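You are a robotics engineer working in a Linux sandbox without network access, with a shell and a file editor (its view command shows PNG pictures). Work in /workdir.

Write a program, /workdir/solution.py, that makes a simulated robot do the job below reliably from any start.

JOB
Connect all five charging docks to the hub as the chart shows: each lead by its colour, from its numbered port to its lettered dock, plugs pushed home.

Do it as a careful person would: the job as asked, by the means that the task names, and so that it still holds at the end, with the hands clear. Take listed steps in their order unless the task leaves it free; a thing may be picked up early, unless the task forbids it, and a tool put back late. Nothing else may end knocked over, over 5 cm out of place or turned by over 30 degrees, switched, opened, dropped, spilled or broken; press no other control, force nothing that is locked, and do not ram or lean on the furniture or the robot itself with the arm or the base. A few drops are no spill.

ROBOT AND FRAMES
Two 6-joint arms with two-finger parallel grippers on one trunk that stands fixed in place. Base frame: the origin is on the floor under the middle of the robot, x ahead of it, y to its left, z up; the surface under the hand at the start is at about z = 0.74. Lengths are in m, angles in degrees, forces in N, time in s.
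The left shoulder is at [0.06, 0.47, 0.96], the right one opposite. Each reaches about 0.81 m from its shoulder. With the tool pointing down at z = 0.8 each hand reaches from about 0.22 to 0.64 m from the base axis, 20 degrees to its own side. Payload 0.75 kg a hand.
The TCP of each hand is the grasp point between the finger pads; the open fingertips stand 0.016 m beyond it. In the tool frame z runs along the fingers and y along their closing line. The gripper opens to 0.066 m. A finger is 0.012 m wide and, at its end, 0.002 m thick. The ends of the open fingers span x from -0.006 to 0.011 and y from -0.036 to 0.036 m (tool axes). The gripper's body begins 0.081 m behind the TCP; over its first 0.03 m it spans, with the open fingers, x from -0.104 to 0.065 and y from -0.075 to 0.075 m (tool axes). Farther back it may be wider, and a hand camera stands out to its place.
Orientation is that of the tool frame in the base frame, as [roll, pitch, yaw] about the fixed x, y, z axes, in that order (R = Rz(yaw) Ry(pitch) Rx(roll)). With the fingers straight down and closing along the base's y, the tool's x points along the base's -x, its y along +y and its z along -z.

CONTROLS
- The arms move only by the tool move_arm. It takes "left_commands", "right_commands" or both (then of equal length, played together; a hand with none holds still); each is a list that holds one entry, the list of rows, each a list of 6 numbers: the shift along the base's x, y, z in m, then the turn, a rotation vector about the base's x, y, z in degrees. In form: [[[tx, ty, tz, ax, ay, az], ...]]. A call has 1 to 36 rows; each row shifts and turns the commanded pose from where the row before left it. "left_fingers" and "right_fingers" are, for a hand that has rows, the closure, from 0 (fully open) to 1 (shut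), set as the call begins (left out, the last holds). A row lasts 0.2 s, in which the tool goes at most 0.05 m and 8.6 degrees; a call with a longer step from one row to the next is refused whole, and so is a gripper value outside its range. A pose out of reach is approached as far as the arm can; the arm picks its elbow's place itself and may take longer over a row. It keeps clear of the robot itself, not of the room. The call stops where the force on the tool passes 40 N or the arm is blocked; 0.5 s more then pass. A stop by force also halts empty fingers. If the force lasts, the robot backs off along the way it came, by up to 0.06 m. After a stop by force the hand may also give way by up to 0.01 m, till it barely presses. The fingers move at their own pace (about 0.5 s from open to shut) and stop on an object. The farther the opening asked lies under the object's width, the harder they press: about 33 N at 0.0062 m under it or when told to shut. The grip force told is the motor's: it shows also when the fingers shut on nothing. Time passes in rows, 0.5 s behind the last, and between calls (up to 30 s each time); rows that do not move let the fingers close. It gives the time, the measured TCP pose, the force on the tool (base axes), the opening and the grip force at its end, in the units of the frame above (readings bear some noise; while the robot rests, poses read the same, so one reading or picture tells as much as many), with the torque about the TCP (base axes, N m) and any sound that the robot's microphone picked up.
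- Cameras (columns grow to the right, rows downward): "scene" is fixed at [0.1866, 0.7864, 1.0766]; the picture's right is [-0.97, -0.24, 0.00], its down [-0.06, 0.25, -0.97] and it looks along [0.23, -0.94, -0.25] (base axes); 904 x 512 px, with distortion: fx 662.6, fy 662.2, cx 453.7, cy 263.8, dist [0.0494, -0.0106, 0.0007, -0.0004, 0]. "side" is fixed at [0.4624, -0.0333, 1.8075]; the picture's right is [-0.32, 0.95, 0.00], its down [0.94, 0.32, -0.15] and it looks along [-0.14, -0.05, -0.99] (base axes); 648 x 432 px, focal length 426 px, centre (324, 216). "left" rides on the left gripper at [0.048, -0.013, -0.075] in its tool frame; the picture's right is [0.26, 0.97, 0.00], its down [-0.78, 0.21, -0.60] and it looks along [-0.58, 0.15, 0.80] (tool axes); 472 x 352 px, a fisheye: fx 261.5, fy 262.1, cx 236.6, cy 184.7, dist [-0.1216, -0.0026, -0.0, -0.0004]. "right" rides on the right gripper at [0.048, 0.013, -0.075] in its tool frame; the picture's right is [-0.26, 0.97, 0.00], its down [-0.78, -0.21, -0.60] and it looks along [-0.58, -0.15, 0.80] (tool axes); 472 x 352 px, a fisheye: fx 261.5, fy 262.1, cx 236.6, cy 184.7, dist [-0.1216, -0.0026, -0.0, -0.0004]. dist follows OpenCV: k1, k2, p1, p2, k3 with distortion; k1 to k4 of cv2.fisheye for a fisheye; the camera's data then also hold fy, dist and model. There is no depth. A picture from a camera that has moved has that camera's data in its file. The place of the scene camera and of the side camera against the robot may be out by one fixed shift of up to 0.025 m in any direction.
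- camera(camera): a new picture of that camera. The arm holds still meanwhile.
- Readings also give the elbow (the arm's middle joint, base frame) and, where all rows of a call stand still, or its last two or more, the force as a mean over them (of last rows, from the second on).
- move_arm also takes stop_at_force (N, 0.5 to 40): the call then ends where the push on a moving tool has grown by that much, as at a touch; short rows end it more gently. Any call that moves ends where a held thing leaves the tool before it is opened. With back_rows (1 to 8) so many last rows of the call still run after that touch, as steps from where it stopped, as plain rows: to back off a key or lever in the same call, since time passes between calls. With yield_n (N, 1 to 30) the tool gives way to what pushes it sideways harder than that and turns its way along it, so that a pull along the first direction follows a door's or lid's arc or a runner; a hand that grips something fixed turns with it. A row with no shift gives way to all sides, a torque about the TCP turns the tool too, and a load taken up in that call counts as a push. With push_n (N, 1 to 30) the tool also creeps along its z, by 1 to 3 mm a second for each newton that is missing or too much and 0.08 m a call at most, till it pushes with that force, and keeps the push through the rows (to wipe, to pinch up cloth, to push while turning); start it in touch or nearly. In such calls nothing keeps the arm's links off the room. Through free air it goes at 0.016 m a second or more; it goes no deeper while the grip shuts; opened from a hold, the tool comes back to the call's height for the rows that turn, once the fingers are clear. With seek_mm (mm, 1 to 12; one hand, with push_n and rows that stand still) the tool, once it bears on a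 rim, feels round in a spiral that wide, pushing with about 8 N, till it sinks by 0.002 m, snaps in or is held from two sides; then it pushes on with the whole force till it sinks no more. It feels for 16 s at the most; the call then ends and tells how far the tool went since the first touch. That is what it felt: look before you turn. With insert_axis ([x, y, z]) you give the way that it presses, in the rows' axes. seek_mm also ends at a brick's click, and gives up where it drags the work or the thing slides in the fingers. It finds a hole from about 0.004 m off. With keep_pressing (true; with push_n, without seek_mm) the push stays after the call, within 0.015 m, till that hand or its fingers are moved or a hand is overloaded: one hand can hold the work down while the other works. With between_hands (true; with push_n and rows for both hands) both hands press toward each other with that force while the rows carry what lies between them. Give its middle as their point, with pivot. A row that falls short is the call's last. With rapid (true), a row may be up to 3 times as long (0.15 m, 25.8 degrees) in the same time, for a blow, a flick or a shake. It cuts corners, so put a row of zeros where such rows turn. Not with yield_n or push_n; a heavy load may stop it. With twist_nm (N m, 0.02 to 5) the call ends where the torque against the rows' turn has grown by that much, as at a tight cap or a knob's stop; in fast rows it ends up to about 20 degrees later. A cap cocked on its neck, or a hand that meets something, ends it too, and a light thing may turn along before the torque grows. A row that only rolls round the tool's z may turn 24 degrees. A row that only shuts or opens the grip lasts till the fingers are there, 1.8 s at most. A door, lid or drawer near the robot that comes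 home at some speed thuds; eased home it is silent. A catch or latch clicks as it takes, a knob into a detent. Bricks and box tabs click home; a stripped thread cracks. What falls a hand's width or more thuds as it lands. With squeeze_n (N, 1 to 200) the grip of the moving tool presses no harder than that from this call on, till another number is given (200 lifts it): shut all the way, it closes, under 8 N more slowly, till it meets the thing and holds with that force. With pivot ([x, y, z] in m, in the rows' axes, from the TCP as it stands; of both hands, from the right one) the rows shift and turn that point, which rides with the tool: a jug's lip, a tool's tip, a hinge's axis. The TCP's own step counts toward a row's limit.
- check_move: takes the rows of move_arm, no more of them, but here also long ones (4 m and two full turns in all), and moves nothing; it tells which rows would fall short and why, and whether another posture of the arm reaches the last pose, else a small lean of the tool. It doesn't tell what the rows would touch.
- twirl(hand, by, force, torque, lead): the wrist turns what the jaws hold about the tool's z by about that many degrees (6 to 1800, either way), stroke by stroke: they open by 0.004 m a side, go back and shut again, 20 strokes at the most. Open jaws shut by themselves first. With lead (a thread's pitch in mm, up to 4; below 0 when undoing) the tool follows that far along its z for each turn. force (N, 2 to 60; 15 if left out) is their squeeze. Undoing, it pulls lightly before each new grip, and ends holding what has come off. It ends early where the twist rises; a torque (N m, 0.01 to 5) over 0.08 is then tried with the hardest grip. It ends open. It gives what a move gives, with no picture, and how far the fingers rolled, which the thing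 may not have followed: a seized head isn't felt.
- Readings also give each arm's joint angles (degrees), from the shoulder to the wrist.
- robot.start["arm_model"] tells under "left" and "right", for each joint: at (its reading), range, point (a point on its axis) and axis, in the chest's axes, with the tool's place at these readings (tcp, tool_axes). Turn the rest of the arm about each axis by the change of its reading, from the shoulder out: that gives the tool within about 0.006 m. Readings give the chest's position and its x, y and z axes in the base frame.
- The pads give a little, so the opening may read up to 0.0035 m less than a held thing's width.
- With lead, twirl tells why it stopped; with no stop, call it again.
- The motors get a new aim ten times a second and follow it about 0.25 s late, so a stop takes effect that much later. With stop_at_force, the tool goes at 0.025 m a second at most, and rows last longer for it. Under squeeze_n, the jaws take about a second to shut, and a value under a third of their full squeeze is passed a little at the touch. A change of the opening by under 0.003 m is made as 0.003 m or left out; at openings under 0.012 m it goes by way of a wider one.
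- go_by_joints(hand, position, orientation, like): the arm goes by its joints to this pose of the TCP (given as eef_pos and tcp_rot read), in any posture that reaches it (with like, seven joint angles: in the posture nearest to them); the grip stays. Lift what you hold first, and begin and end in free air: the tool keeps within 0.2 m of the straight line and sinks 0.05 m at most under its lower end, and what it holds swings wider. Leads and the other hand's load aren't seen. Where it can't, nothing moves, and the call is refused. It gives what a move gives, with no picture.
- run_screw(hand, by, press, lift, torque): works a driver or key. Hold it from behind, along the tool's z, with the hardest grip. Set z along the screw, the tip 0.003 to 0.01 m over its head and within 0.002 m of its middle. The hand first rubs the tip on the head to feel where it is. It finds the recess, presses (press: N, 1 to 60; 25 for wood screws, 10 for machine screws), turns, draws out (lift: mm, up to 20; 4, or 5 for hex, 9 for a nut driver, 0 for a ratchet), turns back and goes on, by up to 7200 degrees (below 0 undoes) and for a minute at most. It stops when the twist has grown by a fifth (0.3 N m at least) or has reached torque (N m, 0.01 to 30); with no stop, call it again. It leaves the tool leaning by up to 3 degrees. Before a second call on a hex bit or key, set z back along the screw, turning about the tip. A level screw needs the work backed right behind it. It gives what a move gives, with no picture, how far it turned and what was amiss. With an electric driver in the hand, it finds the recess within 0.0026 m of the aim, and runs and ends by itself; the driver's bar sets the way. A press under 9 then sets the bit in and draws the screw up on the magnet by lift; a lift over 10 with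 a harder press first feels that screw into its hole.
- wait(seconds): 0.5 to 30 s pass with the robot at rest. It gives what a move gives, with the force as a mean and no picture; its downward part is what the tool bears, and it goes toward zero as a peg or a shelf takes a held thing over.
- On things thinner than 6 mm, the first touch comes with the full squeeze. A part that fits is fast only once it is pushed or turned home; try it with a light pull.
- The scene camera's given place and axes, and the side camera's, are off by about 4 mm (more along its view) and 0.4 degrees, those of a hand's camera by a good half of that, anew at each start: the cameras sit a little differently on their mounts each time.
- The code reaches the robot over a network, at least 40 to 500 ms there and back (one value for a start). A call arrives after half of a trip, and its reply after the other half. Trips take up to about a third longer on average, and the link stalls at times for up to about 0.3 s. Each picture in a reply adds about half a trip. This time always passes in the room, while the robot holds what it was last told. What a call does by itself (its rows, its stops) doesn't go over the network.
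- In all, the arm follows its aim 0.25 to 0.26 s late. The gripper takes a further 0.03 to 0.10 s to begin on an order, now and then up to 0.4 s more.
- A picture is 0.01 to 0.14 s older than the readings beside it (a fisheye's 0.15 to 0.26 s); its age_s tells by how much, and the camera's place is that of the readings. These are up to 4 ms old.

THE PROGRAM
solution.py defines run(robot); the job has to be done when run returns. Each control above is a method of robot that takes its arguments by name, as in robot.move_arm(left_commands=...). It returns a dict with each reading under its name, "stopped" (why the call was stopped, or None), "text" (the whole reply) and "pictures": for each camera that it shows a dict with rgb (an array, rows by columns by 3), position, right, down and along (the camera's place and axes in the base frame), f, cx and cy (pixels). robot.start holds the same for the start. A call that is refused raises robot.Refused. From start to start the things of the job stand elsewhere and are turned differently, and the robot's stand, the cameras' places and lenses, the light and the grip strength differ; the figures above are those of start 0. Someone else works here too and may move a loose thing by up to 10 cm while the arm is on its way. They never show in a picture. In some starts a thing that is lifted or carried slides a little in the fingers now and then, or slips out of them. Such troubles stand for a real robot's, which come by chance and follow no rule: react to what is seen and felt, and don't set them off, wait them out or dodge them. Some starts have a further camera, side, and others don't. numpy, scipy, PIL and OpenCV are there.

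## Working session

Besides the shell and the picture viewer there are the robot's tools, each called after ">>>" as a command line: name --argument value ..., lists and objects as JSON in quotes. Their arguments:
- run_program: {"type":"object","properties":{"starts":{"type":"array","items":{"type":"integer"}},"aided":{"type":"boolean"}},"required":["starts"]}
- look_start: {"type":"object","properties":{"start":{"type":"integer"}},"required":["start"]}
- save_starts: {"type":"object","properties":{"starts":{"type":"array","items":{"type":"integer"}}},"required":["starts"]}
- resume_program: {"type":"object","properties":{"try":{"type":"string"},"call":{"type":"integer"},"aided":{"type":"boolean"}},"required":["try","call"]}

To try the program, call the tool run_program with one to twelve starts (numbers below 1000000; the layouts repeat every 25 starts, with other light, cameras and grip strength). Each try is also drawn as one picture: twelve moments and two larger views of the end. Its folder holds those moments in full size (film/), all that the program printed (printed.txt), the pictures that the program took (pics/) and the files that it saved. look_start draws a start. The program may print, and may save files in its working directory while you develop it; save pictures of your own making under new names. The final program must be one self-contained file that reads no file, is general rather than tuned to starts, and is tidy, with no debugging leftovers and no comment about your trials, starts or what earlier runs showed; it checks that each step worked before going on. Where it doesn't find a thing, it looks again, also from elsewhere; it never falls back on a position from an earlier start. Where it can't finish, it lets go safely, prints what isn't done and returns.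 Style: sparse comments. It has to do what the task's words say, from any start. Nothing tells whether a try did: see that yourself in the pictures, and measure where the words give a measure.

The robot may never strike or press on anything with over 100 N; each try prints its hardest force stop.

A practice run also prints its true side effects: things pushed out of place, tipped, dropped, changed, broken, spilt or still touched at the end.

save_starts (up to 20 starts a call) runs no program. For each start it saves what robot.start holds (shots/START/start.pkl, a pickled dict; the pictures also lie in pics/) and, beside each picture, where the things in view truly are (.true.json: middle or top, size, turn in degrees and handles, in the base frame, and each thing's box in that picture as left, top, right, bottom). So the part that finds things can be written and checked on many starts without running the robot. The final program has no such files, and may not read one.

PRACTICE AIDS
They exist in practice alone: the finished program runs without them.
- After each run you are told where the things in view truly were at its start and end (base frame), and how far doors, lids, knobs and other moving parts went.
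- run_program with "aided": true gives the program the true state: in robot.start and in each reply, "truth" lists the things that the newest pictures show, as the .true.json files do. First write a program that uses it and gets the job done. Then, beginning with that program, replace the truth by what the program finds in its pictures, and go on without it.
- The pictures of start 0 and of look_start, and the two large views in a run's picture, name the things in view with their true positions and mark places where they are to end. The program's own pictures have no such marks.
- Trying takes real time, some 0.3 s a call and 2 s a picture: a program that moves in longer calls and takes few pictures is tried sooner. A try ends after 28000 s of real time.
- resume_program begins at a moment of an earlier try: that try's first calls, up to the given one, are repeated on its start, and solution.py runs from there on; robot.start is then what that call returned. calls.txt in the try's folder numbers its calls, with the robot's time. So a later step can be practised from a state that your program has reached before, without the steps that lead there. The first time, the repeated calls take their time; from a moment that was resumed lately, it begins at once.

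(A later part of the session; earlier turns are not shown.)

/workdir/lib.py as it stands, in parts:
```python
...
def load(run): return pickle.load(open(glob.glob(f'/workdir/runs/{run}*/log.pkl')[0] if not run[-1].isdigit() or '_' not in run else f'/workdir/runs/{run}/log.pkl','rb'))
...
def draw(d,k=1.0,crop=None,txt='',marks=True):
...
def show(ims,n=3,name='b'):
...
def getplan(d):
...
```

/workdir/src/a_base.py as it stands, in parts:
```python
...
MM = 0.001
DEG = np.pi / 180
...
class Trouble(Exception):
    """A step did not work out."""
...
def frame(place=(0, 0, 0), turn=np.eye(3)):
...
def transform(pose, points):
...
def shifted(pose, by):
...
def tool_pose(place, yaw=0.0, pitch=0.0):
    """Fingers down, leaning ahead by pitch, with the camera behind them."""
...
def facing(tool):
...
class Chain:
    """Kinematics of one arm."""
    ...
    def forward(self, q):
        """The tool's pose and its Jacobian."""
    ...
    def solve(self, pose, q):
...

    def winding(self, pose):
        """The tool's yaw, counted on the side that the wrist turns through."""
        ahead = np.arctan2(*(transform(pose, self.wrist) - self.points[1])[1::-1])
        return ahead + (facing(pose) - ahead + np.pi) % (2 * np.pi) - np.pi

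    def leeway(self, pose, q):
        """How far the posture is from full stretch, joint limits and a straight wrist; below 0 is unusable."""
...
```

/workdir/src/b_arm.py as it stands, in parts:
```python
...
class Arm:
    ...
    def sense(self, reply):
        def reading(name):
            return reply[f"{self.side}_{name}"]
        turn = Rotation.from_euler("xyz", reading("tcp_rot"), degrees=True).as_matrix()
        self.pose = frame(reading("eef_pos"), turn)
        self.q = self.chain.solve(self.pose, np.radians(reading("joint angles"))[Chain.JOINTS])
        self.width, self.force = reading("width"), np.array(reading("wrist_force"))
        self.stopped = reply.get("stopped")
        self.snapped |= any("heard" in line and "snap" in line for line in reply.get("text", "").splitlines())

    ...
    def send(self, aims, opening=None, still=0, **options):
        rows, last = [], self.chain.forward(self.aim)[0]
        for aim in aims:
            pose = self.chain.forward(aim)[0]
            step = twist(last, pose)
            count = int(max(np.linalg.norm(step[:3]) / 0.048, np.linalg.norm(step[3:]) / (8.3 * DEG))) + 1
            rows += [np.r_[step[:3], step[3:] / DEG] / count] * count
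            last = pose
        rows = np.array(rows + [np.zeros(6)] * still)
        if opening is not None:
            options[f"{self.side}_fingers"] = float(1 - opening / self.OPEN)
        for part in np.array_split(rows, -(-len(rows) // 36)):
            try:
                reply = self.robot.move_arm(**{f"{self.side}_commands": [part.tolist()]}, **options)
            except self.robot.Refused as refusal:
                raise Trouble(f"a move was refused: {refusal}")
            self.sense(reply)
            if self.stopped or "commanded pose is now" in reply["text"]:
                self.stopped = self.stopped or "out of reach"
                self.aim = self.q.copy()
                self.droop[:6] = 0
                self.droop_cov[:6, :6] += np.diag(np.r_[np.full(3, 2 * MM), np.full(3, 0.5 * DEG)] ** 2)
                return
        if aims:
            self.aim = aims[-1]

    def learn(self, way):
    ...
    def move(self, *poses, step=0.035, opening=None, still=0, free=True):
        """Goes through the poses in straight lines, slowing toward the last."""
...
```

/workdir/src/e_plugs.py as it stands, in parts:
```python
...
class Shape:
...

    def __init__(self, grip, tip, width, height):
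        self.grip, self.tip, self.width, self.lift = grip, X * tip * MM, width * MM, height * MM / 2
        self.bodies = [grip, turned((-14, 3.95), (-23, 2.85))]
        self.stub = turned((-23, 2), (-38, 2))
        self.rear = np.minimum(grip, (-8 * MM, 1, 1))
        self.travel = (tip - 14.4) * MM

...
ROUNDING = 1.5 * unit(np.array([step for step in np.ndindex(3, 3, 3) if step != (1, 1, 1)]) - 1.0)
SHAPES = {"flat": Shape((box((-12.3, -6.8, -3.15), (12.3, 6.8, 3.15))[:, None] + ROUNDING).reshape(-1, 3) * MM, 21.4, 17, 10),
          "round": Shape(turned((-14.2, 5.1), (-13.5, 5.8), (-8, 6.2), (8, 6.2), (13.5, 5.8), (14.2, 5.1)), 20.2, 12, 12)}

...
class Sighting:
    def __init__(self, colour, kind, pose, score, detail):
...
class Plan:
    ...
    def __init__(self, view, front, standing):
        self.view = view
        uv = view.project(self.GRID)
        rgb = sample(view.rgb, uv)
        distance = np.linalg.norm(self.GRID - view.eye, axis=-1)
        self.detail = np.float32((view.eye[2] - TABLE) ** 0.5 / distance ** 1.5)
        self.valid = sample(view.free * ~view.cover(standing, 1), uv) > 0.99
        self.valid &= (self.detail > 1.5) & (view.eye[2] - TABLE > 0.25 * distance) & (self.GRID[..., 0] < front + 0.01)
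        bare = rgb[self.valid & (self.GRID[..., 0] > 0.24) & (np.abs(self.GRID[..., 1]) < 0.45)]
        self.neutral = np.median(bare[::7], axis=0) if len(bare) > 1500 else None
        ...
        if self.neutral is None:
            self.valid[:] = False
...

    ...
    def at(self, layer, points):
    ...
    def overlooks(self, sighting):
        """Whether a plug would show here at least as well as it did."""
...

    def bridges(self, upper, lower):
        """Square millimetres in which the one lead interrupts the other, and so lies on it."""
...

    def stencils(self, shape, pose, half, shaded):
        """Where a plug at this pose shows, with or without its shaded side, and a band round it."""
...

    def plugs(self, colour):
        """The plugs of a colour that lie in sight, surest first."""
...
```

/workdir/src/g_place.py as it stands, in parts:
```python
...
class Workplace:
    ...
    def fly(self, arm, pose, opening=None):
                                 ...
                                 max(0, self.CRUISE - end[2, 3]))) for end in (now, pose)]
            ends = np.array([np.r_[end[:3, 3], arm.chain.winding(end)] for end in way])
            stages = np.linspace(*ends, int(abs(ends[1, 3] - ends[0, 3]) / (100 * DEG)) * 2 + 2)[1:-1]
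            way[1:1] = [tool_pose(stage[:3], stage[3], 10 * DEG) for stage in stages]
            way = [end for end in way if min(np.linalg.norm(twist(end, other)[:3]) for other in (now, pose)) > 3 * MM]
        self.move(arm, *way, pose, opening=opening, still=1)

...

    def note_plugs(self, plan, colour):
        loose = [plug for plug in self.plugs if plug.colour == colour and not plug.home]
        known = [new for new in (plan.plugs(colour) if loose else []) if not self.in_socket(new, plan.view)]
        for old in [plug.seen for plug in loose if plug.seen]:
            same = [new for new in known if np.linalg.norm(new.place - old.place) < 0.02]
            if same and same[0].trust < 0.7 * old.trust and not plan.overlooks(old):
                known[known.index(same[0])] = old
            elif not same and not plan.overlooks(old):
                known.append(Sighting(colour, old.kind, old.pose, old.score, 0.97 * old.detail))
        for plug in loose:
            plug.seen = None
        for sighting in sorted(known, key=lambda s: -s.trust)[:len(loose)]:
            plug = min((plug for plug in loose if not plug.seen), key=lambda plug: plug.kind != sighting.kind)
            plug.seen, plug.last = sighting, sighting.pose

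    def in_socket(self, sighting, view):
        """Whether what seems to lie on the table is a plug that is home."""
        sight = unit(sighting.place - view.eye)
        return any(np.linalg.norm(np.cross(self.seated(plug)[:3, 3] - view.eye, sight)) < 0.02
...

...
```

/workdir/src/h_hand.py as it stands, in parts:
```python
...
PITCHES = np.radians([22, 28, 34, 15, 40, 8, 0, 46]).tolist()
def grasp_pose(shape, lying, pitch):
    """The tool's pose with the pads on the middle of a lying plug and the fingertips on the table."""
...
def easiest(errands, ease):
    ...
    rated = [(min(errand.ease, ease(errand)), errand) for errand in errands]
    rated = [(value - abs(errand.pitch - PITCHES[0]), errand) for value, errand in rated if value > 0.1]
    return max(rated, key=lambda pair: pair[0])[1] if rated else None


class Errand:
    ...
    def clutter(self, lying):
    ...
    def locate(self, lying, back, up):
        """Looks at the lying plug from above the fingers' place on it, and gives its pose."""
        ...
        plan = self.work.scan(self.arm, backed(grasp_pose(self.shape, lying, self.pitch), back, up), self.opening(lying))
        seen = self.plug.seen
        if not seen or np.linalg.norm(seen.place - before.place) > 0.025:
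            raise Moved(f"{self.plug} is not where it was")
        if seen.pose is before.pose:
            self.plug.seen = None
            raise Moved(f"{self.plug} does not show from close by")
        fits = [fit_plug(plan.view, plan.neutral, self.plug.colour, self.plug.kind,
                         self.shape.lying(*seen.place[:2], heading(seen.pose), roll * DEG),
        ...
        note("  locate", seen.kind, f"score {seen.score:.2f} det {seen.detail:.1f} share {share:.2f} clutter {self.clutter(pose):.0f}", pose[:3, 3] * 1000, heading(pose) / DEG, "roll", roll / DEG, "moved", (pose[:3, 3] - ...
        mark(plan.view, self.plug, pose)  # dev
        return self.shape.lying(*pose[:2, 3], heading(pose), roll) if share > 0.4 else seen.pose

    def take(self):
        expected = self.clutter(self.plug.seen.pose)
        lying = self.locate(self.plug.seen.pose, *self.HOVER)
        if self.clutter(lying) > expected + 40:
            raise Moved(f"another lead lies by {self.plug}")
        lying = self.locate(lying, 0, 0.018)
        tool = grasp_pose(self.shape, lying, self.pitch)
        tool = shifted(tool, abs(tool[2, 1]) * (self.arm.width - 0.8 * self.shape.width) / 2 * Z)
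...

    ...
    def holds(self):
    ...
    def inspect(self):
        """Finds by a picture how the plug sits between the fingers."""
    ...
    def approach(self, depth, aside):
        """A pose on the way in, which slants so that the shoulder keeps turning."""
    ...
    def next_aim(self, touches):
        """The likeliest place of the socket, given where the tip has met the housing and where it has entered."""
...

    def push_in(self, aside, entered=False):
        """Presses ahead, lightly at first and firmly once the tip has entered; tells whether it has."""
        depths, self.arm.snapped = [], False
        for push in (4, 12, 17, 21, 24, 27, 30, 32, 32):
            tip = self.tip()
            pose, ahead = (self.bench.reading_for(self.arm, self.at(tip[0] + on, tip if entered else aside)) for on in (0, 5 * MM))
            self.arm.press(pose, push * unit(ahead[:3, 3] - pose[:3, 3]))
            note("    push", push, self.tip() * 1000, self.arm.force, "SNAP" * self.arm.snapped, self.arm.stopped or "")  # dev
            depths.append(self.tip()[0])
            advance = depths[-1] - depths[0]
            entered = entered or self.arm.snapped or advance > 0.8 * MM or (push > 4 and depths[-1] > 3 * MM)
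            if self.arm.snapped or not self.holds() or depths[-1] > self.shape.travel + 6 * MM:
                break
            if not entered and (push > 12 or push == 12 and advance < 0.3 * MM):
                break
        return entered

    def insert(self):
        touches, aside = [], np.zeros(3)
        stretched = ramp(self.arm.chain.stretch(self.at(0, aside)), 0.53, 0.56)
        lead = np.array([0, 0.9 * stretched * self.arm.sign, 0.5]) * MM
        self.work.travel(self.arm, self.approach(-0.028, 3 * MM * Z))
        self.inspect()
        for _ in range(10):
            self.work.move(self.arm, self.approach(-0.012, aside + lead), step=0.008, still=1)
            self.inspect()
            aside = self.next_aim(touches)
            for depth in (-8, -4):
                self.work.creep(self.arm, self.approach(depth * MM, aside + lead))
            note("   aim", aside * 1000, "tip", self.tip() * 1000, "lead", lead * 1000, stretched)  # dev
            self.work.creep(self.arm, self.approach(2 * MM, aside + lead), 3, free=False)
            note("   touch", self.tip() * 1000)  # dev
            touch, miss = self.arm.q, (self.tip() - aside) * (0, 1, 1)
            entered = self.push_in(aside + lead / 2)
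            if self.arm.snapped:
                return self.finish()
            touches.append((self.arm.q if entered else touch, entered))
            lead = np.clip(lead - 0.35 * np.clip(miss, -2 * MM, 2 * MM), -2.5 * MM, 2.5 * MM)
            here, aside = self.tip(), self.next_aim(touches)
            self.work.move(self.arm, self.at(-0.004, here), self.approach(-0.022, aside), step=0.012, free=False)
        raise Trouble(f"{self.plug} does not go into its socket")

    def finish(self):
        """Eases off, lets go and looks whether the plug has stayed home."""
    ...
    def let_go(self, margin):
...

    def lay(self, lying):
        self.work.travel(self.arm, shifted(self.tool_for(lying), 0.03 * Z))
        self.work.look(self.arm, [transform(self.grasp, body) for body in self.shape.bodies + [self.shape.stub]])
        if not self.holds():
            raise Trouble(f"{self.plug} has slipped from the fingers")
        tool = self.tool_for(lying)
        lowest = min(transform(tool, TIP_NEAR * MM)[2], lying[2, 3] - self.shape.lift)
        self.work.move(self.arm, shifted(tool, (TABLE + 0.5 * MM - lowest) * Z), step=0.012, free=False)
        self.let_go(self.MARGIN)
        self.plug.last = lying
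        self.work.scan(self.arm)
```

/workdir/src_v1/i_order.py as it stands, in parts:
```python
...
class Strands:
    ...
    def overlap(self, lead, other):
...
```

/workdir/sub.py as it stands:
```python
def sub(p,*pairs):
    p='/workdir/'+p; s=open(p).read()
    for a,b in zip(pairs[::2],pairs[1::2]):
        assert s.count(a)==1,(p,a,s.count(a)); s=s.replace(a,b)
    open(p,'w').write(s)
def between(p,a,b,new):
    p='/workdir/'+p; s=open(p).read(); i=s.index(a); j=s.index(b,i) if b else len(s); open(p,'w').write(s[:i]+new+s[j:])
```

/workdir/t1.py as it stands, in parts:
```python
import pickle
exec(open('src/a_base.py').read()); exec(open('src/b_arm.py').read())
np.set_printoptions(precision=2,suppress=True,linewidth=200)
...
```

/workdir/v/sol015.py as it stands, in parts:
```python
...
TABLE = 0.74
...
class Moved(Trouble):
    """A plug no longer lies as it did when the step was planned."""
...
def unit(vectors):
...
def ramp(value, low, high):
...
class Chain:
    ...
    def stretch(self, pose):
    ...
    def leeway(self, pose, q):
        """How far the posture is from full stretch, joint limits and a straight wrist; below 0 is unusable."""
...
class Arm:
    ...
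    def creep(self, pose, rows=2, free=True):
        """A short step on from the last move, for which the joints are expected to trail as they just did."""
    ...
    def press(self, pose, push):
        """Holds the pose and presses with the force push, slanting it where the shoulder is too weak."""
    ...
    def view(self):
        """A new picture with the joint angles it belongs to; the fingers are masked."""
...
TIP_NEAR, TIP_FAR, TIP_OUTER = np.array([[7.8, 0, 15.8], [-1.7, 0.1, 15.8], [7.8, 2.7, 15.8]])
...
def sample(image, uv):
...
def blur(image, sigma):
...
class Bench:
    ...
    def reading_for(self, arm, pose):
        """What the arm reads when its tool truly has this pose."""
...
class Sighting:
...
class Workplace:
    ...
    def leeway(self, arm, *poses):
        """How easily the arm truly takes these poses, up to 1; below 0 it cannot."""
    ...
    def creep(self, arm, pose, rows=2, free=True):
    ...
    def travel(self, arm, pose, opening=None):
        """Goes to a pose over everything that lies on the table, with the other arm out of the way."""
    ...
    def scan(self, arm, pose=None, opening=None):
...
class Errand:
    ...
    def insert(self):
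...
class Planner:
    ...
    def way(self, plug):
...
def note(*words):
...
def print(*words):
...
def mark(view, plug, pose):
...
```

View /workdir/v/b.png

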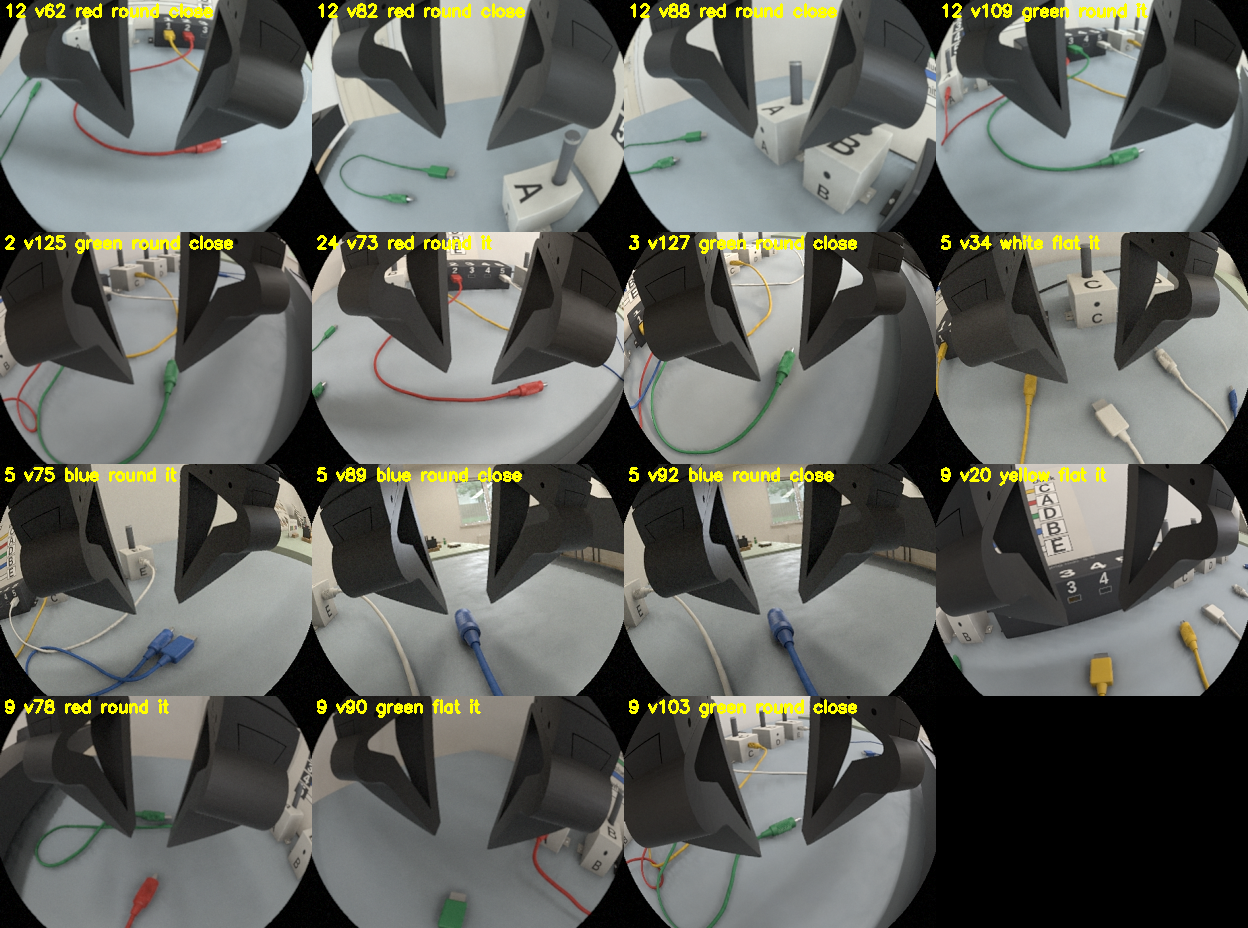

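```bash
cd /workdir; cp -r src src_v2; python3 - <<'EOF'
from sub import *
sub('src/a_base.py','''    def winding(self, pose):
        """The tool's yaw, counted on the side that the wrist turns through."""
        ahead = np.arctan2(*(transform(pose, self.wrist) - self.points[1])[1::-1])
        return ahead + (facing(pose) - ahead + np.pi) % (2 * np.pi) - np.pi

''','''    def stages(self, start, end, q):
        """Poses on the line between two, turned so that the wrist neither straightens nor meets a limit."""
        first, last = self.solve(start, q), self.solve(end, q)
        shares = np.linspace(0, 1, int(np.abs(last - first)[3:].max() / (50 * DEG)) + 2)[1:-1]
        return [frame(start[:3, 3] + share * (end - start)[:3, 3], self.forward(first + share * (last - first))[0][:3, :3])
                for share in shares]

''')
sub('src/b_arm.py','''        self.q = self.chain.solve(self.pose, np.radians(reading("joint angles"))[Chain.JOINTS])
''','''        joints = np.radians(reading("joint angles"))[Chain.JOINTS]
        self.q, self.flipped = self.chain.solve(self.pose, joints), joints[4] < 0
''',
'''            if self.stopped or "commanded pose is now" in reply["text"]:
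                self.stopped = self.stopped or "out of reach"
                self.aim = self.q.copy()
                self.droop[:6] = 0
                self.droop_cov[:6, :6] += np.diag(np.r_[np.full(3, 2 * MM), np.full(3, 0.5 * DEG)] ** 2)
                return
        if aims:
            self.aim = aims[-1]
''','''            if self.stopped or "out of reach" in reply["text"]:
                self.restart(1 if self.stopped else 4)
                self.stopped = self.stopped or "out of reach"
                return
        if aims:
            self.aim = aims[-1]

    def restart(self, doubt):
        """After a move that was cut short, the aim is about where the arm stands."""
        self.aim, self.droop[:6] = self.q.copy(), 0
        self.droop_cov[:6, :6] += np.diag(np.r_[np.full(3, 2 * MM), np.full(3, 0.5 * DEG)] ** 2) * doubt ** 2

    def unflip(self):
        """Brings a wrist that has bent backward into its usual posture."""
        angles = Rotation.from_matrix(self.pose[:3, :3]).as_euler("xyz", degrees=True)
        try:
            self.sense(self.robot.go_by_joints(hand=self.side, position=self.pose[:3, 3].tolist(), orientation=angles.tolist(),
                                               like=np.insert(self.q / DEG, 2, 0).tolist()))
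        except self.robot.Refused as refusal:
            raise Trouble(f"a move was refused: {refusal}")
        self.restart(4)
''')
sub('src/g_place.py','''            ends = np.array([np.r_[end[:3, 3], arm.chain.winding(end)] for end in way])
            stages = np.linspace(*ends, int(abs(ends[1, 3] - ends[0, 3]) / (100 * DEG)) * 2 + 2)[1:-1]
            way[1:1] = [tool_pose(stage[:3], stage[3], 10 * DEG) for stage in stages]
''','''            if arm.flipped:
                self.move(arm, way[0], shifted(way[0], 0.08 * Z), free=False)
                arm.unflip()
            way[1:1] = arm.chain.stages(*way, arm.rest)
''',
'''        for sighting in sorted(known, key=lambda s: -s.trust)[:len(loose)]:''',
'''        for sighting in sorted(known, key=lambda s: -s.trust * (1 if s.plan is plan else 0.65))[:len(loose)]:''',
'''                known.append(Sighting(colour, old.kind, old.pose, old.score, 0.97 * old.detail))
''','''                known.append(old)
''',
'''                known[known.index(same[0])] = old
''','''                known[known.index(same[0])] = old
''')
EOF
grep -n "Sighting(" src/*.py p1.py
```

```text
src/e_plugs.py:143:                return Sighting(colour, kind, shifted(pose, np.r_[step, 0] * MM), scores.max(), self.detail[row, column])
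p1.py:13:    else: p.seen=Sighting(p.colour,p.kind,pose,0.9,4); p.last=pose
```

```bash
cd /workdir; python3 - <<'EOF'
from sub import *
between('src/g_place.py','    def note_plugs','    def in_socket','''    def note_plugs(self, plan, colour):
        loose = [plug for plug in self.plugs if plug.colour == colour and not plug.home]
        fresh = [new for new in (plan.plugs(colour) if loose else []) if not self.in_socket(new, plan.view)]
        trust = {new: new.trust for new in fresh}
        for old in [plug.seen for plug in loose if plug.seen and not plan.overlooks(plug.seen)]:
            same = [new for new in fresh if np.linalg.norm(new.place - old.place) < 0.02]
            if not same:
                trust[old] = old.trust * (0.55 if any(new.kind == old.kind for new in fresh) else 0.97)
            elif same[0].trust < 0.7 * old.trust:
                trust.pop(same[0], None)
                trust[old] = old.trust
        for plug in loose:
            plug.seen = None
        for sighting in sorted(trust, key=trust.get, reverse=True)[:len(loose)]:
            plug = min((plug for plug in loose if not plug.seen), key=lambda plug: plug.kind != sighting.kind)
            plug.seen, plug.last = sighting, sighting.pose

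''')
sub('src/e_plugs.py','''        rgb = sample(view.rgb, uv)
        distance =''','''        self.rgb = rgb = sample(view.rgb, uv)
        distance =''')
between('src/e_plugs.py','    def bridges','    def stencils','''    def overlap(self, first, second):
        """Up to 1 if the two leads' clearest crossing has the look of the first, down to -1 for the second."""
        layers = [blur(self.colours[colour], 1.5) for colour in (first, second)]
        cells = np.argwhere(np.min([cv2.dilate(layer, np.ones((15, 15))) for layer in layers], axis=0) > 0.3)[:, ::-1]
        if not len(cells):
            return 0
        angles = np.arange(0, 180, 7.5) * DEG
        rays = np.c_[np.cos(angles), np.sin(angles)][:, None] * np.array([-15, -12, -9, 9, 12, 15])[:, None]
        runs = [sample(layer, cells[:, None, None] + rays).reshape(len(cells), -1, 2, 3).mean(3).prod(2) ** 0.5 for layer in layers]
        ways = [run.argmax(1) for run in runs]
        clarity = runs[0].max(1) * runs[1].max(1) * ramp(np.abs(np.sin(angles[ways[0]] - angles[ways[1]])), 0.2, 0.6)
        best = clarity.argmax()
        middle = cells[(clarity > 0.9 * clarity[best]) & (np.linalg.norm(cells - cells[best], axis=1) < 5)].mean(0)
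        one, other = (np.log(5 + sample(self.rgb, middle + rays[way[best]]).mean(0)) for way in ways)
        look = (2 * np.log(5 + sample(self.rgb, middle)) - one - other) @ (one - other) / ((one - other) @ (one - other) + 1e-3)
        return float(np.clip(look, -1, 1) * ramp(clarity[best], 0.1, 0.4))

''')
EOF
cat > x1.py <<'EOF'
exec(open('/workdir/lib.py').read())
known={'015_start10':[('red','yellow')],'015_start12':[('red','yellow')],'015_start24':[('blue','white'),('green','red')],'015_start3':[('red','yellow')],'015_start5':[('white','blue')],'015_start9':[('yellow','red')],
'014_start10':[('red','yellow')],'014_start3':[('red','yellow')],'013_start12':[('red','yellow')],'013_start3':[('red','yellow')]}
for run,prs in known.items():
    D=load(run)
    for a,b in prs:
        out=[]
        for i in range(11):
            d=D['views'][i]
            if len(d['places'])<1: continue
            p=getplan(d); out.append(f"{i}:{p.overlap(a,b):.2f}")
        print(run,a,b,*[o for o in out if not o.endswith('0.00')])
EOF
python3 x1.py
```

```text
015_start10 red yellow 9:1.00
015_start12 red yellow 2:0.71 9:1.00
015_start24 blue white 9:1.00
015_start24 green red 0:0.38 2:-0.53 10:-0.75
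015_start3 red yellow 2:0.89 6:0.92 9:0.98
015_start5 white blue 6:0.78 9:0.74
015_start9 yellow red 9:-0.17
014_start10 red yellow 9:1.00
014_start3 red yellow 2:1.00 6:1.00 9:0.91/workdir/src/e_plugs.py:113: RuntimeWarning: Mean of empty slice.
  middle = cells[(clarity > 0.9 * clarity[best]) & (np.linalg.norm(cells - cells[best], axis=1) < 5)].mean(0)
numpy/_core/_methods.py:136: RuntimeWarning: invalid value encountered in divide
  ret = um.true_divide(
Traceback (most recent call last):
  File "/workdir/x1.py", line 9, in <module>
    d=D['views'][i]
      ~^^^^^^^^^
KeyError: 'views'
```

```bash
cd /workdir; python3 - <<'EOF'
exec(open('/workdir/lib.py').read())
ims=[]
for run,i,crop in (('015_start24',10,(130,40,330,260)),('015_start9',9,(190,20,390,240))):
    D=load(run); ims.append(draw(D['views'][i],3,crop=crop,txt=run))
show(ims,2)
EOF
```

```text
(no output)
```

View /workdir/v/b.png

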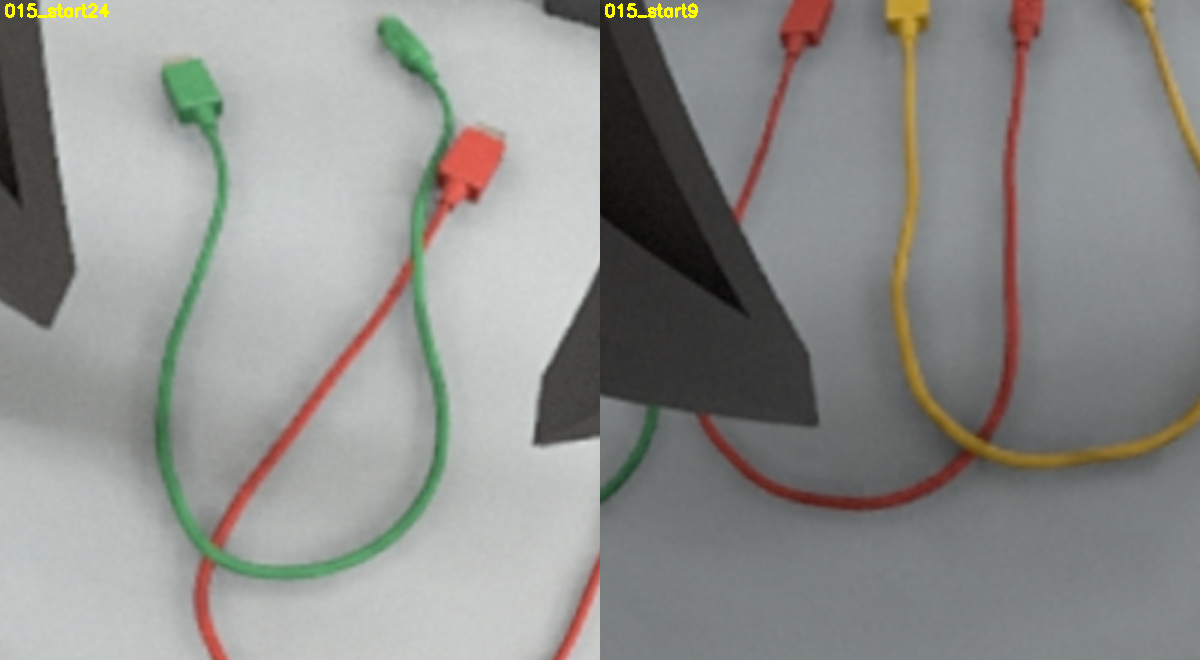

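```bash
cd /workdir; python3 - <<'EOF'
from sub import *
between('src/e_plugs.py','    def overlap','    def stencils','''    def overlap(self, first, second):
        """Above 0 if the first lead runs unbroken through its clearest crossing with the second, below 0 if that does."""
        layers = [blur(self.colours[colour], 1.5) for colour in (first, second)]
        cells = np.argwhere(np.min([cv2.dilate(layer, np.ones((15, 15))) for layer in layers], axis=0) > 0.3)[:, ::-1]
        if not len(cells):
            return 0
        angles = np.arange(0, 180, 7.5) * DEG
        ways = np.c_[np.cos(angles), np.sin(angles)]
        rays = ways[:, None, None] * np.array([[-14, -11, -8], [8, 11, 14]])[..., None]
        runs = np.array([sample(layer, cells[:, None, None, None] + rays).mean(3).prod(2) ** 0.5 for layer in layers])
        clarity = runs.max(2).prod(0) * ramp(np.abs(np.sin(np.subtract(*angles[runs.argmax(2)]))), 0.2, 0.6)
        best = clarity.argmax()
        if clarity[best] < 0.1:
            return 0
        grid = cells[best] + np.moveaxis(np.mgrid[-12:12.1:0.5, -12:12.1:0.5], 0, -1) @ ways[runs[:, best].argmax(1)]
        contrast = sample(self.rgb, grid)
        contrast -= np.median(contrast, axis=(0, 1))
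        looks = [np.average(contrast, (0, 1), sample(layer, grid) ** 3 + 1e-6) for layer in layers]
        one, other = np.moveaxis(contrast @ np.linalg.pinv(looks), -1, 0)[:, 10:-10, 10:-10]
        return float(np.clip(one.max(1).min(), 0, 1) - np.clip(other.max(0).min(), 0, 1)) * ramp(clarity[best], 0.1, 0.4)

''')
sub('x1.py',''",'013_start12':[('red','yellow')],'013_start3':[('red','yellow')]"''[1:-1] if False else ",'013_start12':[('red','yellow')],'013_start3':[('red','yellow')]","")
EOF
python3 x1.py
```

```text
015_start10 red yellow 9:0.78
015_start12 red yellow 2:0.52 9:0.82
015_start24 blue white 9:1.00
015_start24 green red 0:0.30 2:0.67 10:0.92
015_start3 red yellow 2:0.66 6:0.73 9:0.74
015_start5 white blue 6:1.00 9:0.66
015_start9 yellow red 9:1.00
014_start10 red yellow 9:0.79
014_start3 red yellow 2:0.60 6:0.62 9:0.69
```

```bash
cd /workdir; python3 - <<'EOF'
from sub import *
sub('src/h_hand.py','''    rated = [(value - abs(errand.pitch - PITCHES[0]), errand) for value, errand in rated if value > 0.1]
''','''    rated = [(min(value, 0.45) - 1.3 * abs(errand.pitch - PITCHES[0]), errand) for value, errand in rated if value > 0.1]
''',
'''        seen = self.plug.seen
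        if not seen or np.linalg.norm(seen.place - before.place) > 0.025:
            raise Moved(f"{self.plug} is not where it was")
        if seen.pose is before.pose:
            self.plug.seen = None
            raise Moved(f"{self.plug} does not show from close by")
''','''        seen = self.plug.seen
        if plan.neutral is None or not seen or np.linalg.norm(seen.place - before.place) > 0.025:
            raise Moved(f"{self.plug} is not where it was")
''',
'''        mark(plan.view, self.plug, pose)  # dev
''','''        mark(plan.view, self.plug, pose)  # dev
        if seen is before and share < 0.5:
            self.plug.seen = None
            raise Moved(f"{self.plug} does not show from close by")
''',
'''        expected = self.clutter(self.plug.seen.pose)
        lying = self.locate(self.plug.seen.pose, *self.HOVER)
        if self.clutter(lying) > expected + 40:
            raise Moved(f"another lead lies by {self.plug}")
        lying = self.locate(lying, 0, 0.018)
''','''        lying = self.locate(self.locate(self.plug.seen.pose, *self.HOVER), 0, 0.018)
''')
between('src/h_hand.py','    def push_in','    def finish','''    def push_in(self, aside, entered=False):
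        """Presses ahead, lightly at first and firmly once the tip has entered; tells whether it has.

        The hand tends to rise under the push, which would tip the plug between the fingers, so it also bears down.
        """
        tips, self.arm.snapped = [], False
        for push in (4, 12, 17, 21, 24, 27, 30, 32):
            tip = self.tip()
            level = tips[min(1, len(tips) - 1)] if tips else tip
            down = self.shape.rise * (push - 4) + 2.5 * np.clip((tip - level)[2] / MM, -2, 2)
            line = (0, tip[1], level[2]) if entered else aside
            pose, ahead = (self.bench.reading_for(self.arm, self.at(tip[0] + on, np.array(line))) for on in (0, 5 * MM))
            self.arm.press(pose, push * unit(ahead[:3, 3] - pose[:3, 3]) - down * Z)
            note("    push", push, self.tip() * 1000, self.arm.force, "SNAP" * self.arm.snapped, (self.arm.stopped or "")[:60])  # dev
            tips.append(self.tip())
            advance = tips[-1][0] - tips[0][0]
            entered = entered or self.arm.snapped or advance > 0.8 * MM or (push > 4 and tips[-1][0] > 3 * MM)
            if self.arm.snapped or self.arm.stopped or not self.holds() or tips[-1][0] > self.shape.travel + 6 * MM:
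                break
            if not entered and (push > 12 or push == 12 and advance < 0.3 * MM):
                break
        return entered

    def insert(self):
        touches, aside, jams = [], np.zeros(3), 0
        stretched = ramp(self.arm.chain.stretch(self.at(0, aside)), 0.53, 0.56)
        lead = np.array([0, 0.9 * stretched * self.arm.sign, 0.5]) * MM
        for _ in range(8):
            if self.work.leeway(self.arm, self.at(0, aside)) < -0.3:
                raise Trouble(f"{self.plug} sits askew between the fingers")
            if not touches:
                self.work.travel(self.arm, self.approach(-0.028, 3 * MM * Z))
                self.inspect()
            self.work.move(self.arm, self.approach(-0.012, aside + lead), step=0.008, still=1)
            self.inspect()
            aside = self.next_aim(touches)
            for depth in (-8, -4):
                self.work.creep(self.arm, self.approach(depth * MM, aside + lead))
            note("   aim", aside * 1000, "tip", self.tip() * 1000, "lead", lead * 1000, stretched)  # dev
            if np.linalg.norm((self.tip() - aside)[1:]) > 8 * MM:
                raise Trouble(f"something holds {self.plug} back")
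            self.work.creep(self.arm, self.approach(2 * MM, aside + lead), 3, free=False)
            note("   touch", self.tip() * 1000)  # dev
            touch, miss = self.arm.q, (self.tip() - aside) * (0, 1, 1)
            entered = self.push_in(aside + lead / 2)
            here = self.tip()
            if self.arm.snapped or not self.holds():
                return self.finish()
            touches.append((touch, entered))
            jams += entered
            lead = np.clip(lead - 0.35 * np.clip(miss, -2 * MM, 2 * MM), -2.5 * MM, 2.5 * MM)
            aside = self.next_aim(touches)
            self.work.move(self.arm, self.at(-0.004, here), self.approach(-0.022, aside), step=0.012, free=False)
            if jams > 2 or entered and abs(here[2] - self.tip(touch)[2]) > 3 * MM:
                break
        raise Trouble(f"{self.plug} does not go into its socket")

''')
between('src/h_hand.py','    def lay(',None,'''    def lay(self, lying):
        tool = grasp_pose(self.shape, lying, self.pitch)
        self.work.travel(self.arm, shifted(tool, 0.03 * Z))
        self.work.look(self.arm, [transform(self.grasp, body) for body in self.shape.bodies + [self.shape.stub]])
        if not self.holds():
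            raise Trouble(f"{self.plug} has slipped from the fingers")
        lowest = min(transform(tool, TIP_NEAR * MM)[2], transform(tool @ self.grasp, self.shape.grip)[:, 2].min())
        self.work.move(self.arm, shifted(tool, (TABLE + 0.5 * MM - lowest) * Z), step=0.012, free=False)
        self.let_go(self.MARGIN)
        self.plug.last = lying
        self.work.scan(self.arm)
''')
sub('src/e_plugs.py','''    def __init__(self, grip, tip, width, height):
        self.grip, self.tip, self.width, self.lift = grip, X * tip * MM, width * MM, height * MM / 2
''','''    def __init__(self, grip, tip, width, height, rise):
        self.grip, self.tip, self.width, self.lift, self.rise = grip, X * tip * MM, width * MM, height * MM / 2, rise
''','21.4, 17, 10),','21.4, 17, 10, 0.1),','20.2, 12, 12)}','20.2, 12, 12, 0.3)}')
EOF
```

```text
(no output)
```

```bash
cd /workdir; grep -n -B12 -A14 "left the tool" runs/015_start24/notes.txt | cut -c1-220 | head -50
```

```text
360-      [view 119 call 441 t 696 right fit 0.63]
361-  inspect share 0.77 [ 0.3  0.1 -0.4  0.   0.8 -0.2] w 10.9
362-   aim [0. 0. 0.] tip [-5.  -0.5 -0.5] lead [ 0.  -0.   0.5] 0.0
363-   touch [-2.1  0.5  0.2]
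364-    push 4 [-0.7  0.5  0.5] [-4.1  0.6  0.4]  
365-    push 12 [0.6 0.2 0.8] [-10.7   0.3  -2.6]  
366-    push 17 [1.7 0.1 1. ] [-16.3  -0.5  -2.9]  
367-    push 21 [ 4.7 -0.2  2.7] [-20.5   0.   -3.2]  
368-    push 24 [ 5.6 -0.   3. ] [-20.9   1.4  -4.1]  
369-    push 27 [ 6.3 -0.1  3.5] [-26.2   0.1  -5.3]  
370-    push 30 [9.8 0.  5.7] [-23.2   3.6  -6.6]  
371-    push 32 [11.9  0.   6.8] [-31.3   1.4  -8.2]  
372:      STOP 453 right stopped in row 6 (right hand): the held thing left the tool; the commanded pose is now the measured one [ 485.  -257.5  790.5] [29.1, 33.1, 0.0, 96.8, -9.0, 41.6, 33.2] [2.8, 2.0, -0.9]
373-      [view 120 call 456 t 720 right fit 0.40]
374:## the right arm was stopped: stopped in row 6 (right hand): the held thing left the tool; the commanded pose is now the measured one
375-      [view 121 call 458 t 722 right fit 0.49]
376-      [view 122 call 460 t 725 right fit 0.48]
377-      [view 123 call 462 t 728 right fit 0.51]
378-      [view 124 call 464 t 731 right fit 0.50]
379-      [view 125 call 466 t 735 right fit 0.53]
380-      [view 126 call 468 t 739 right fit 0.44]
381-      [view 127 call 470 t 744 right fit 0.49]
382-      [view 128 call 472 t 747 right fit 0.49]
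383-      [view 129 call 474 t 750 right fit 0.48]
384-      [view 130 call 476 t 754 right fit 0.49]
385-      [view 131 call 478 t 757 right fit 0.44]
386-      [view 132 call 480 t 761 right fit 0.72]
387-      [view 133 call 482 t 766 right fit 0.47]
388-      [view 134 call 484 t 771 right fit 0.79]
```

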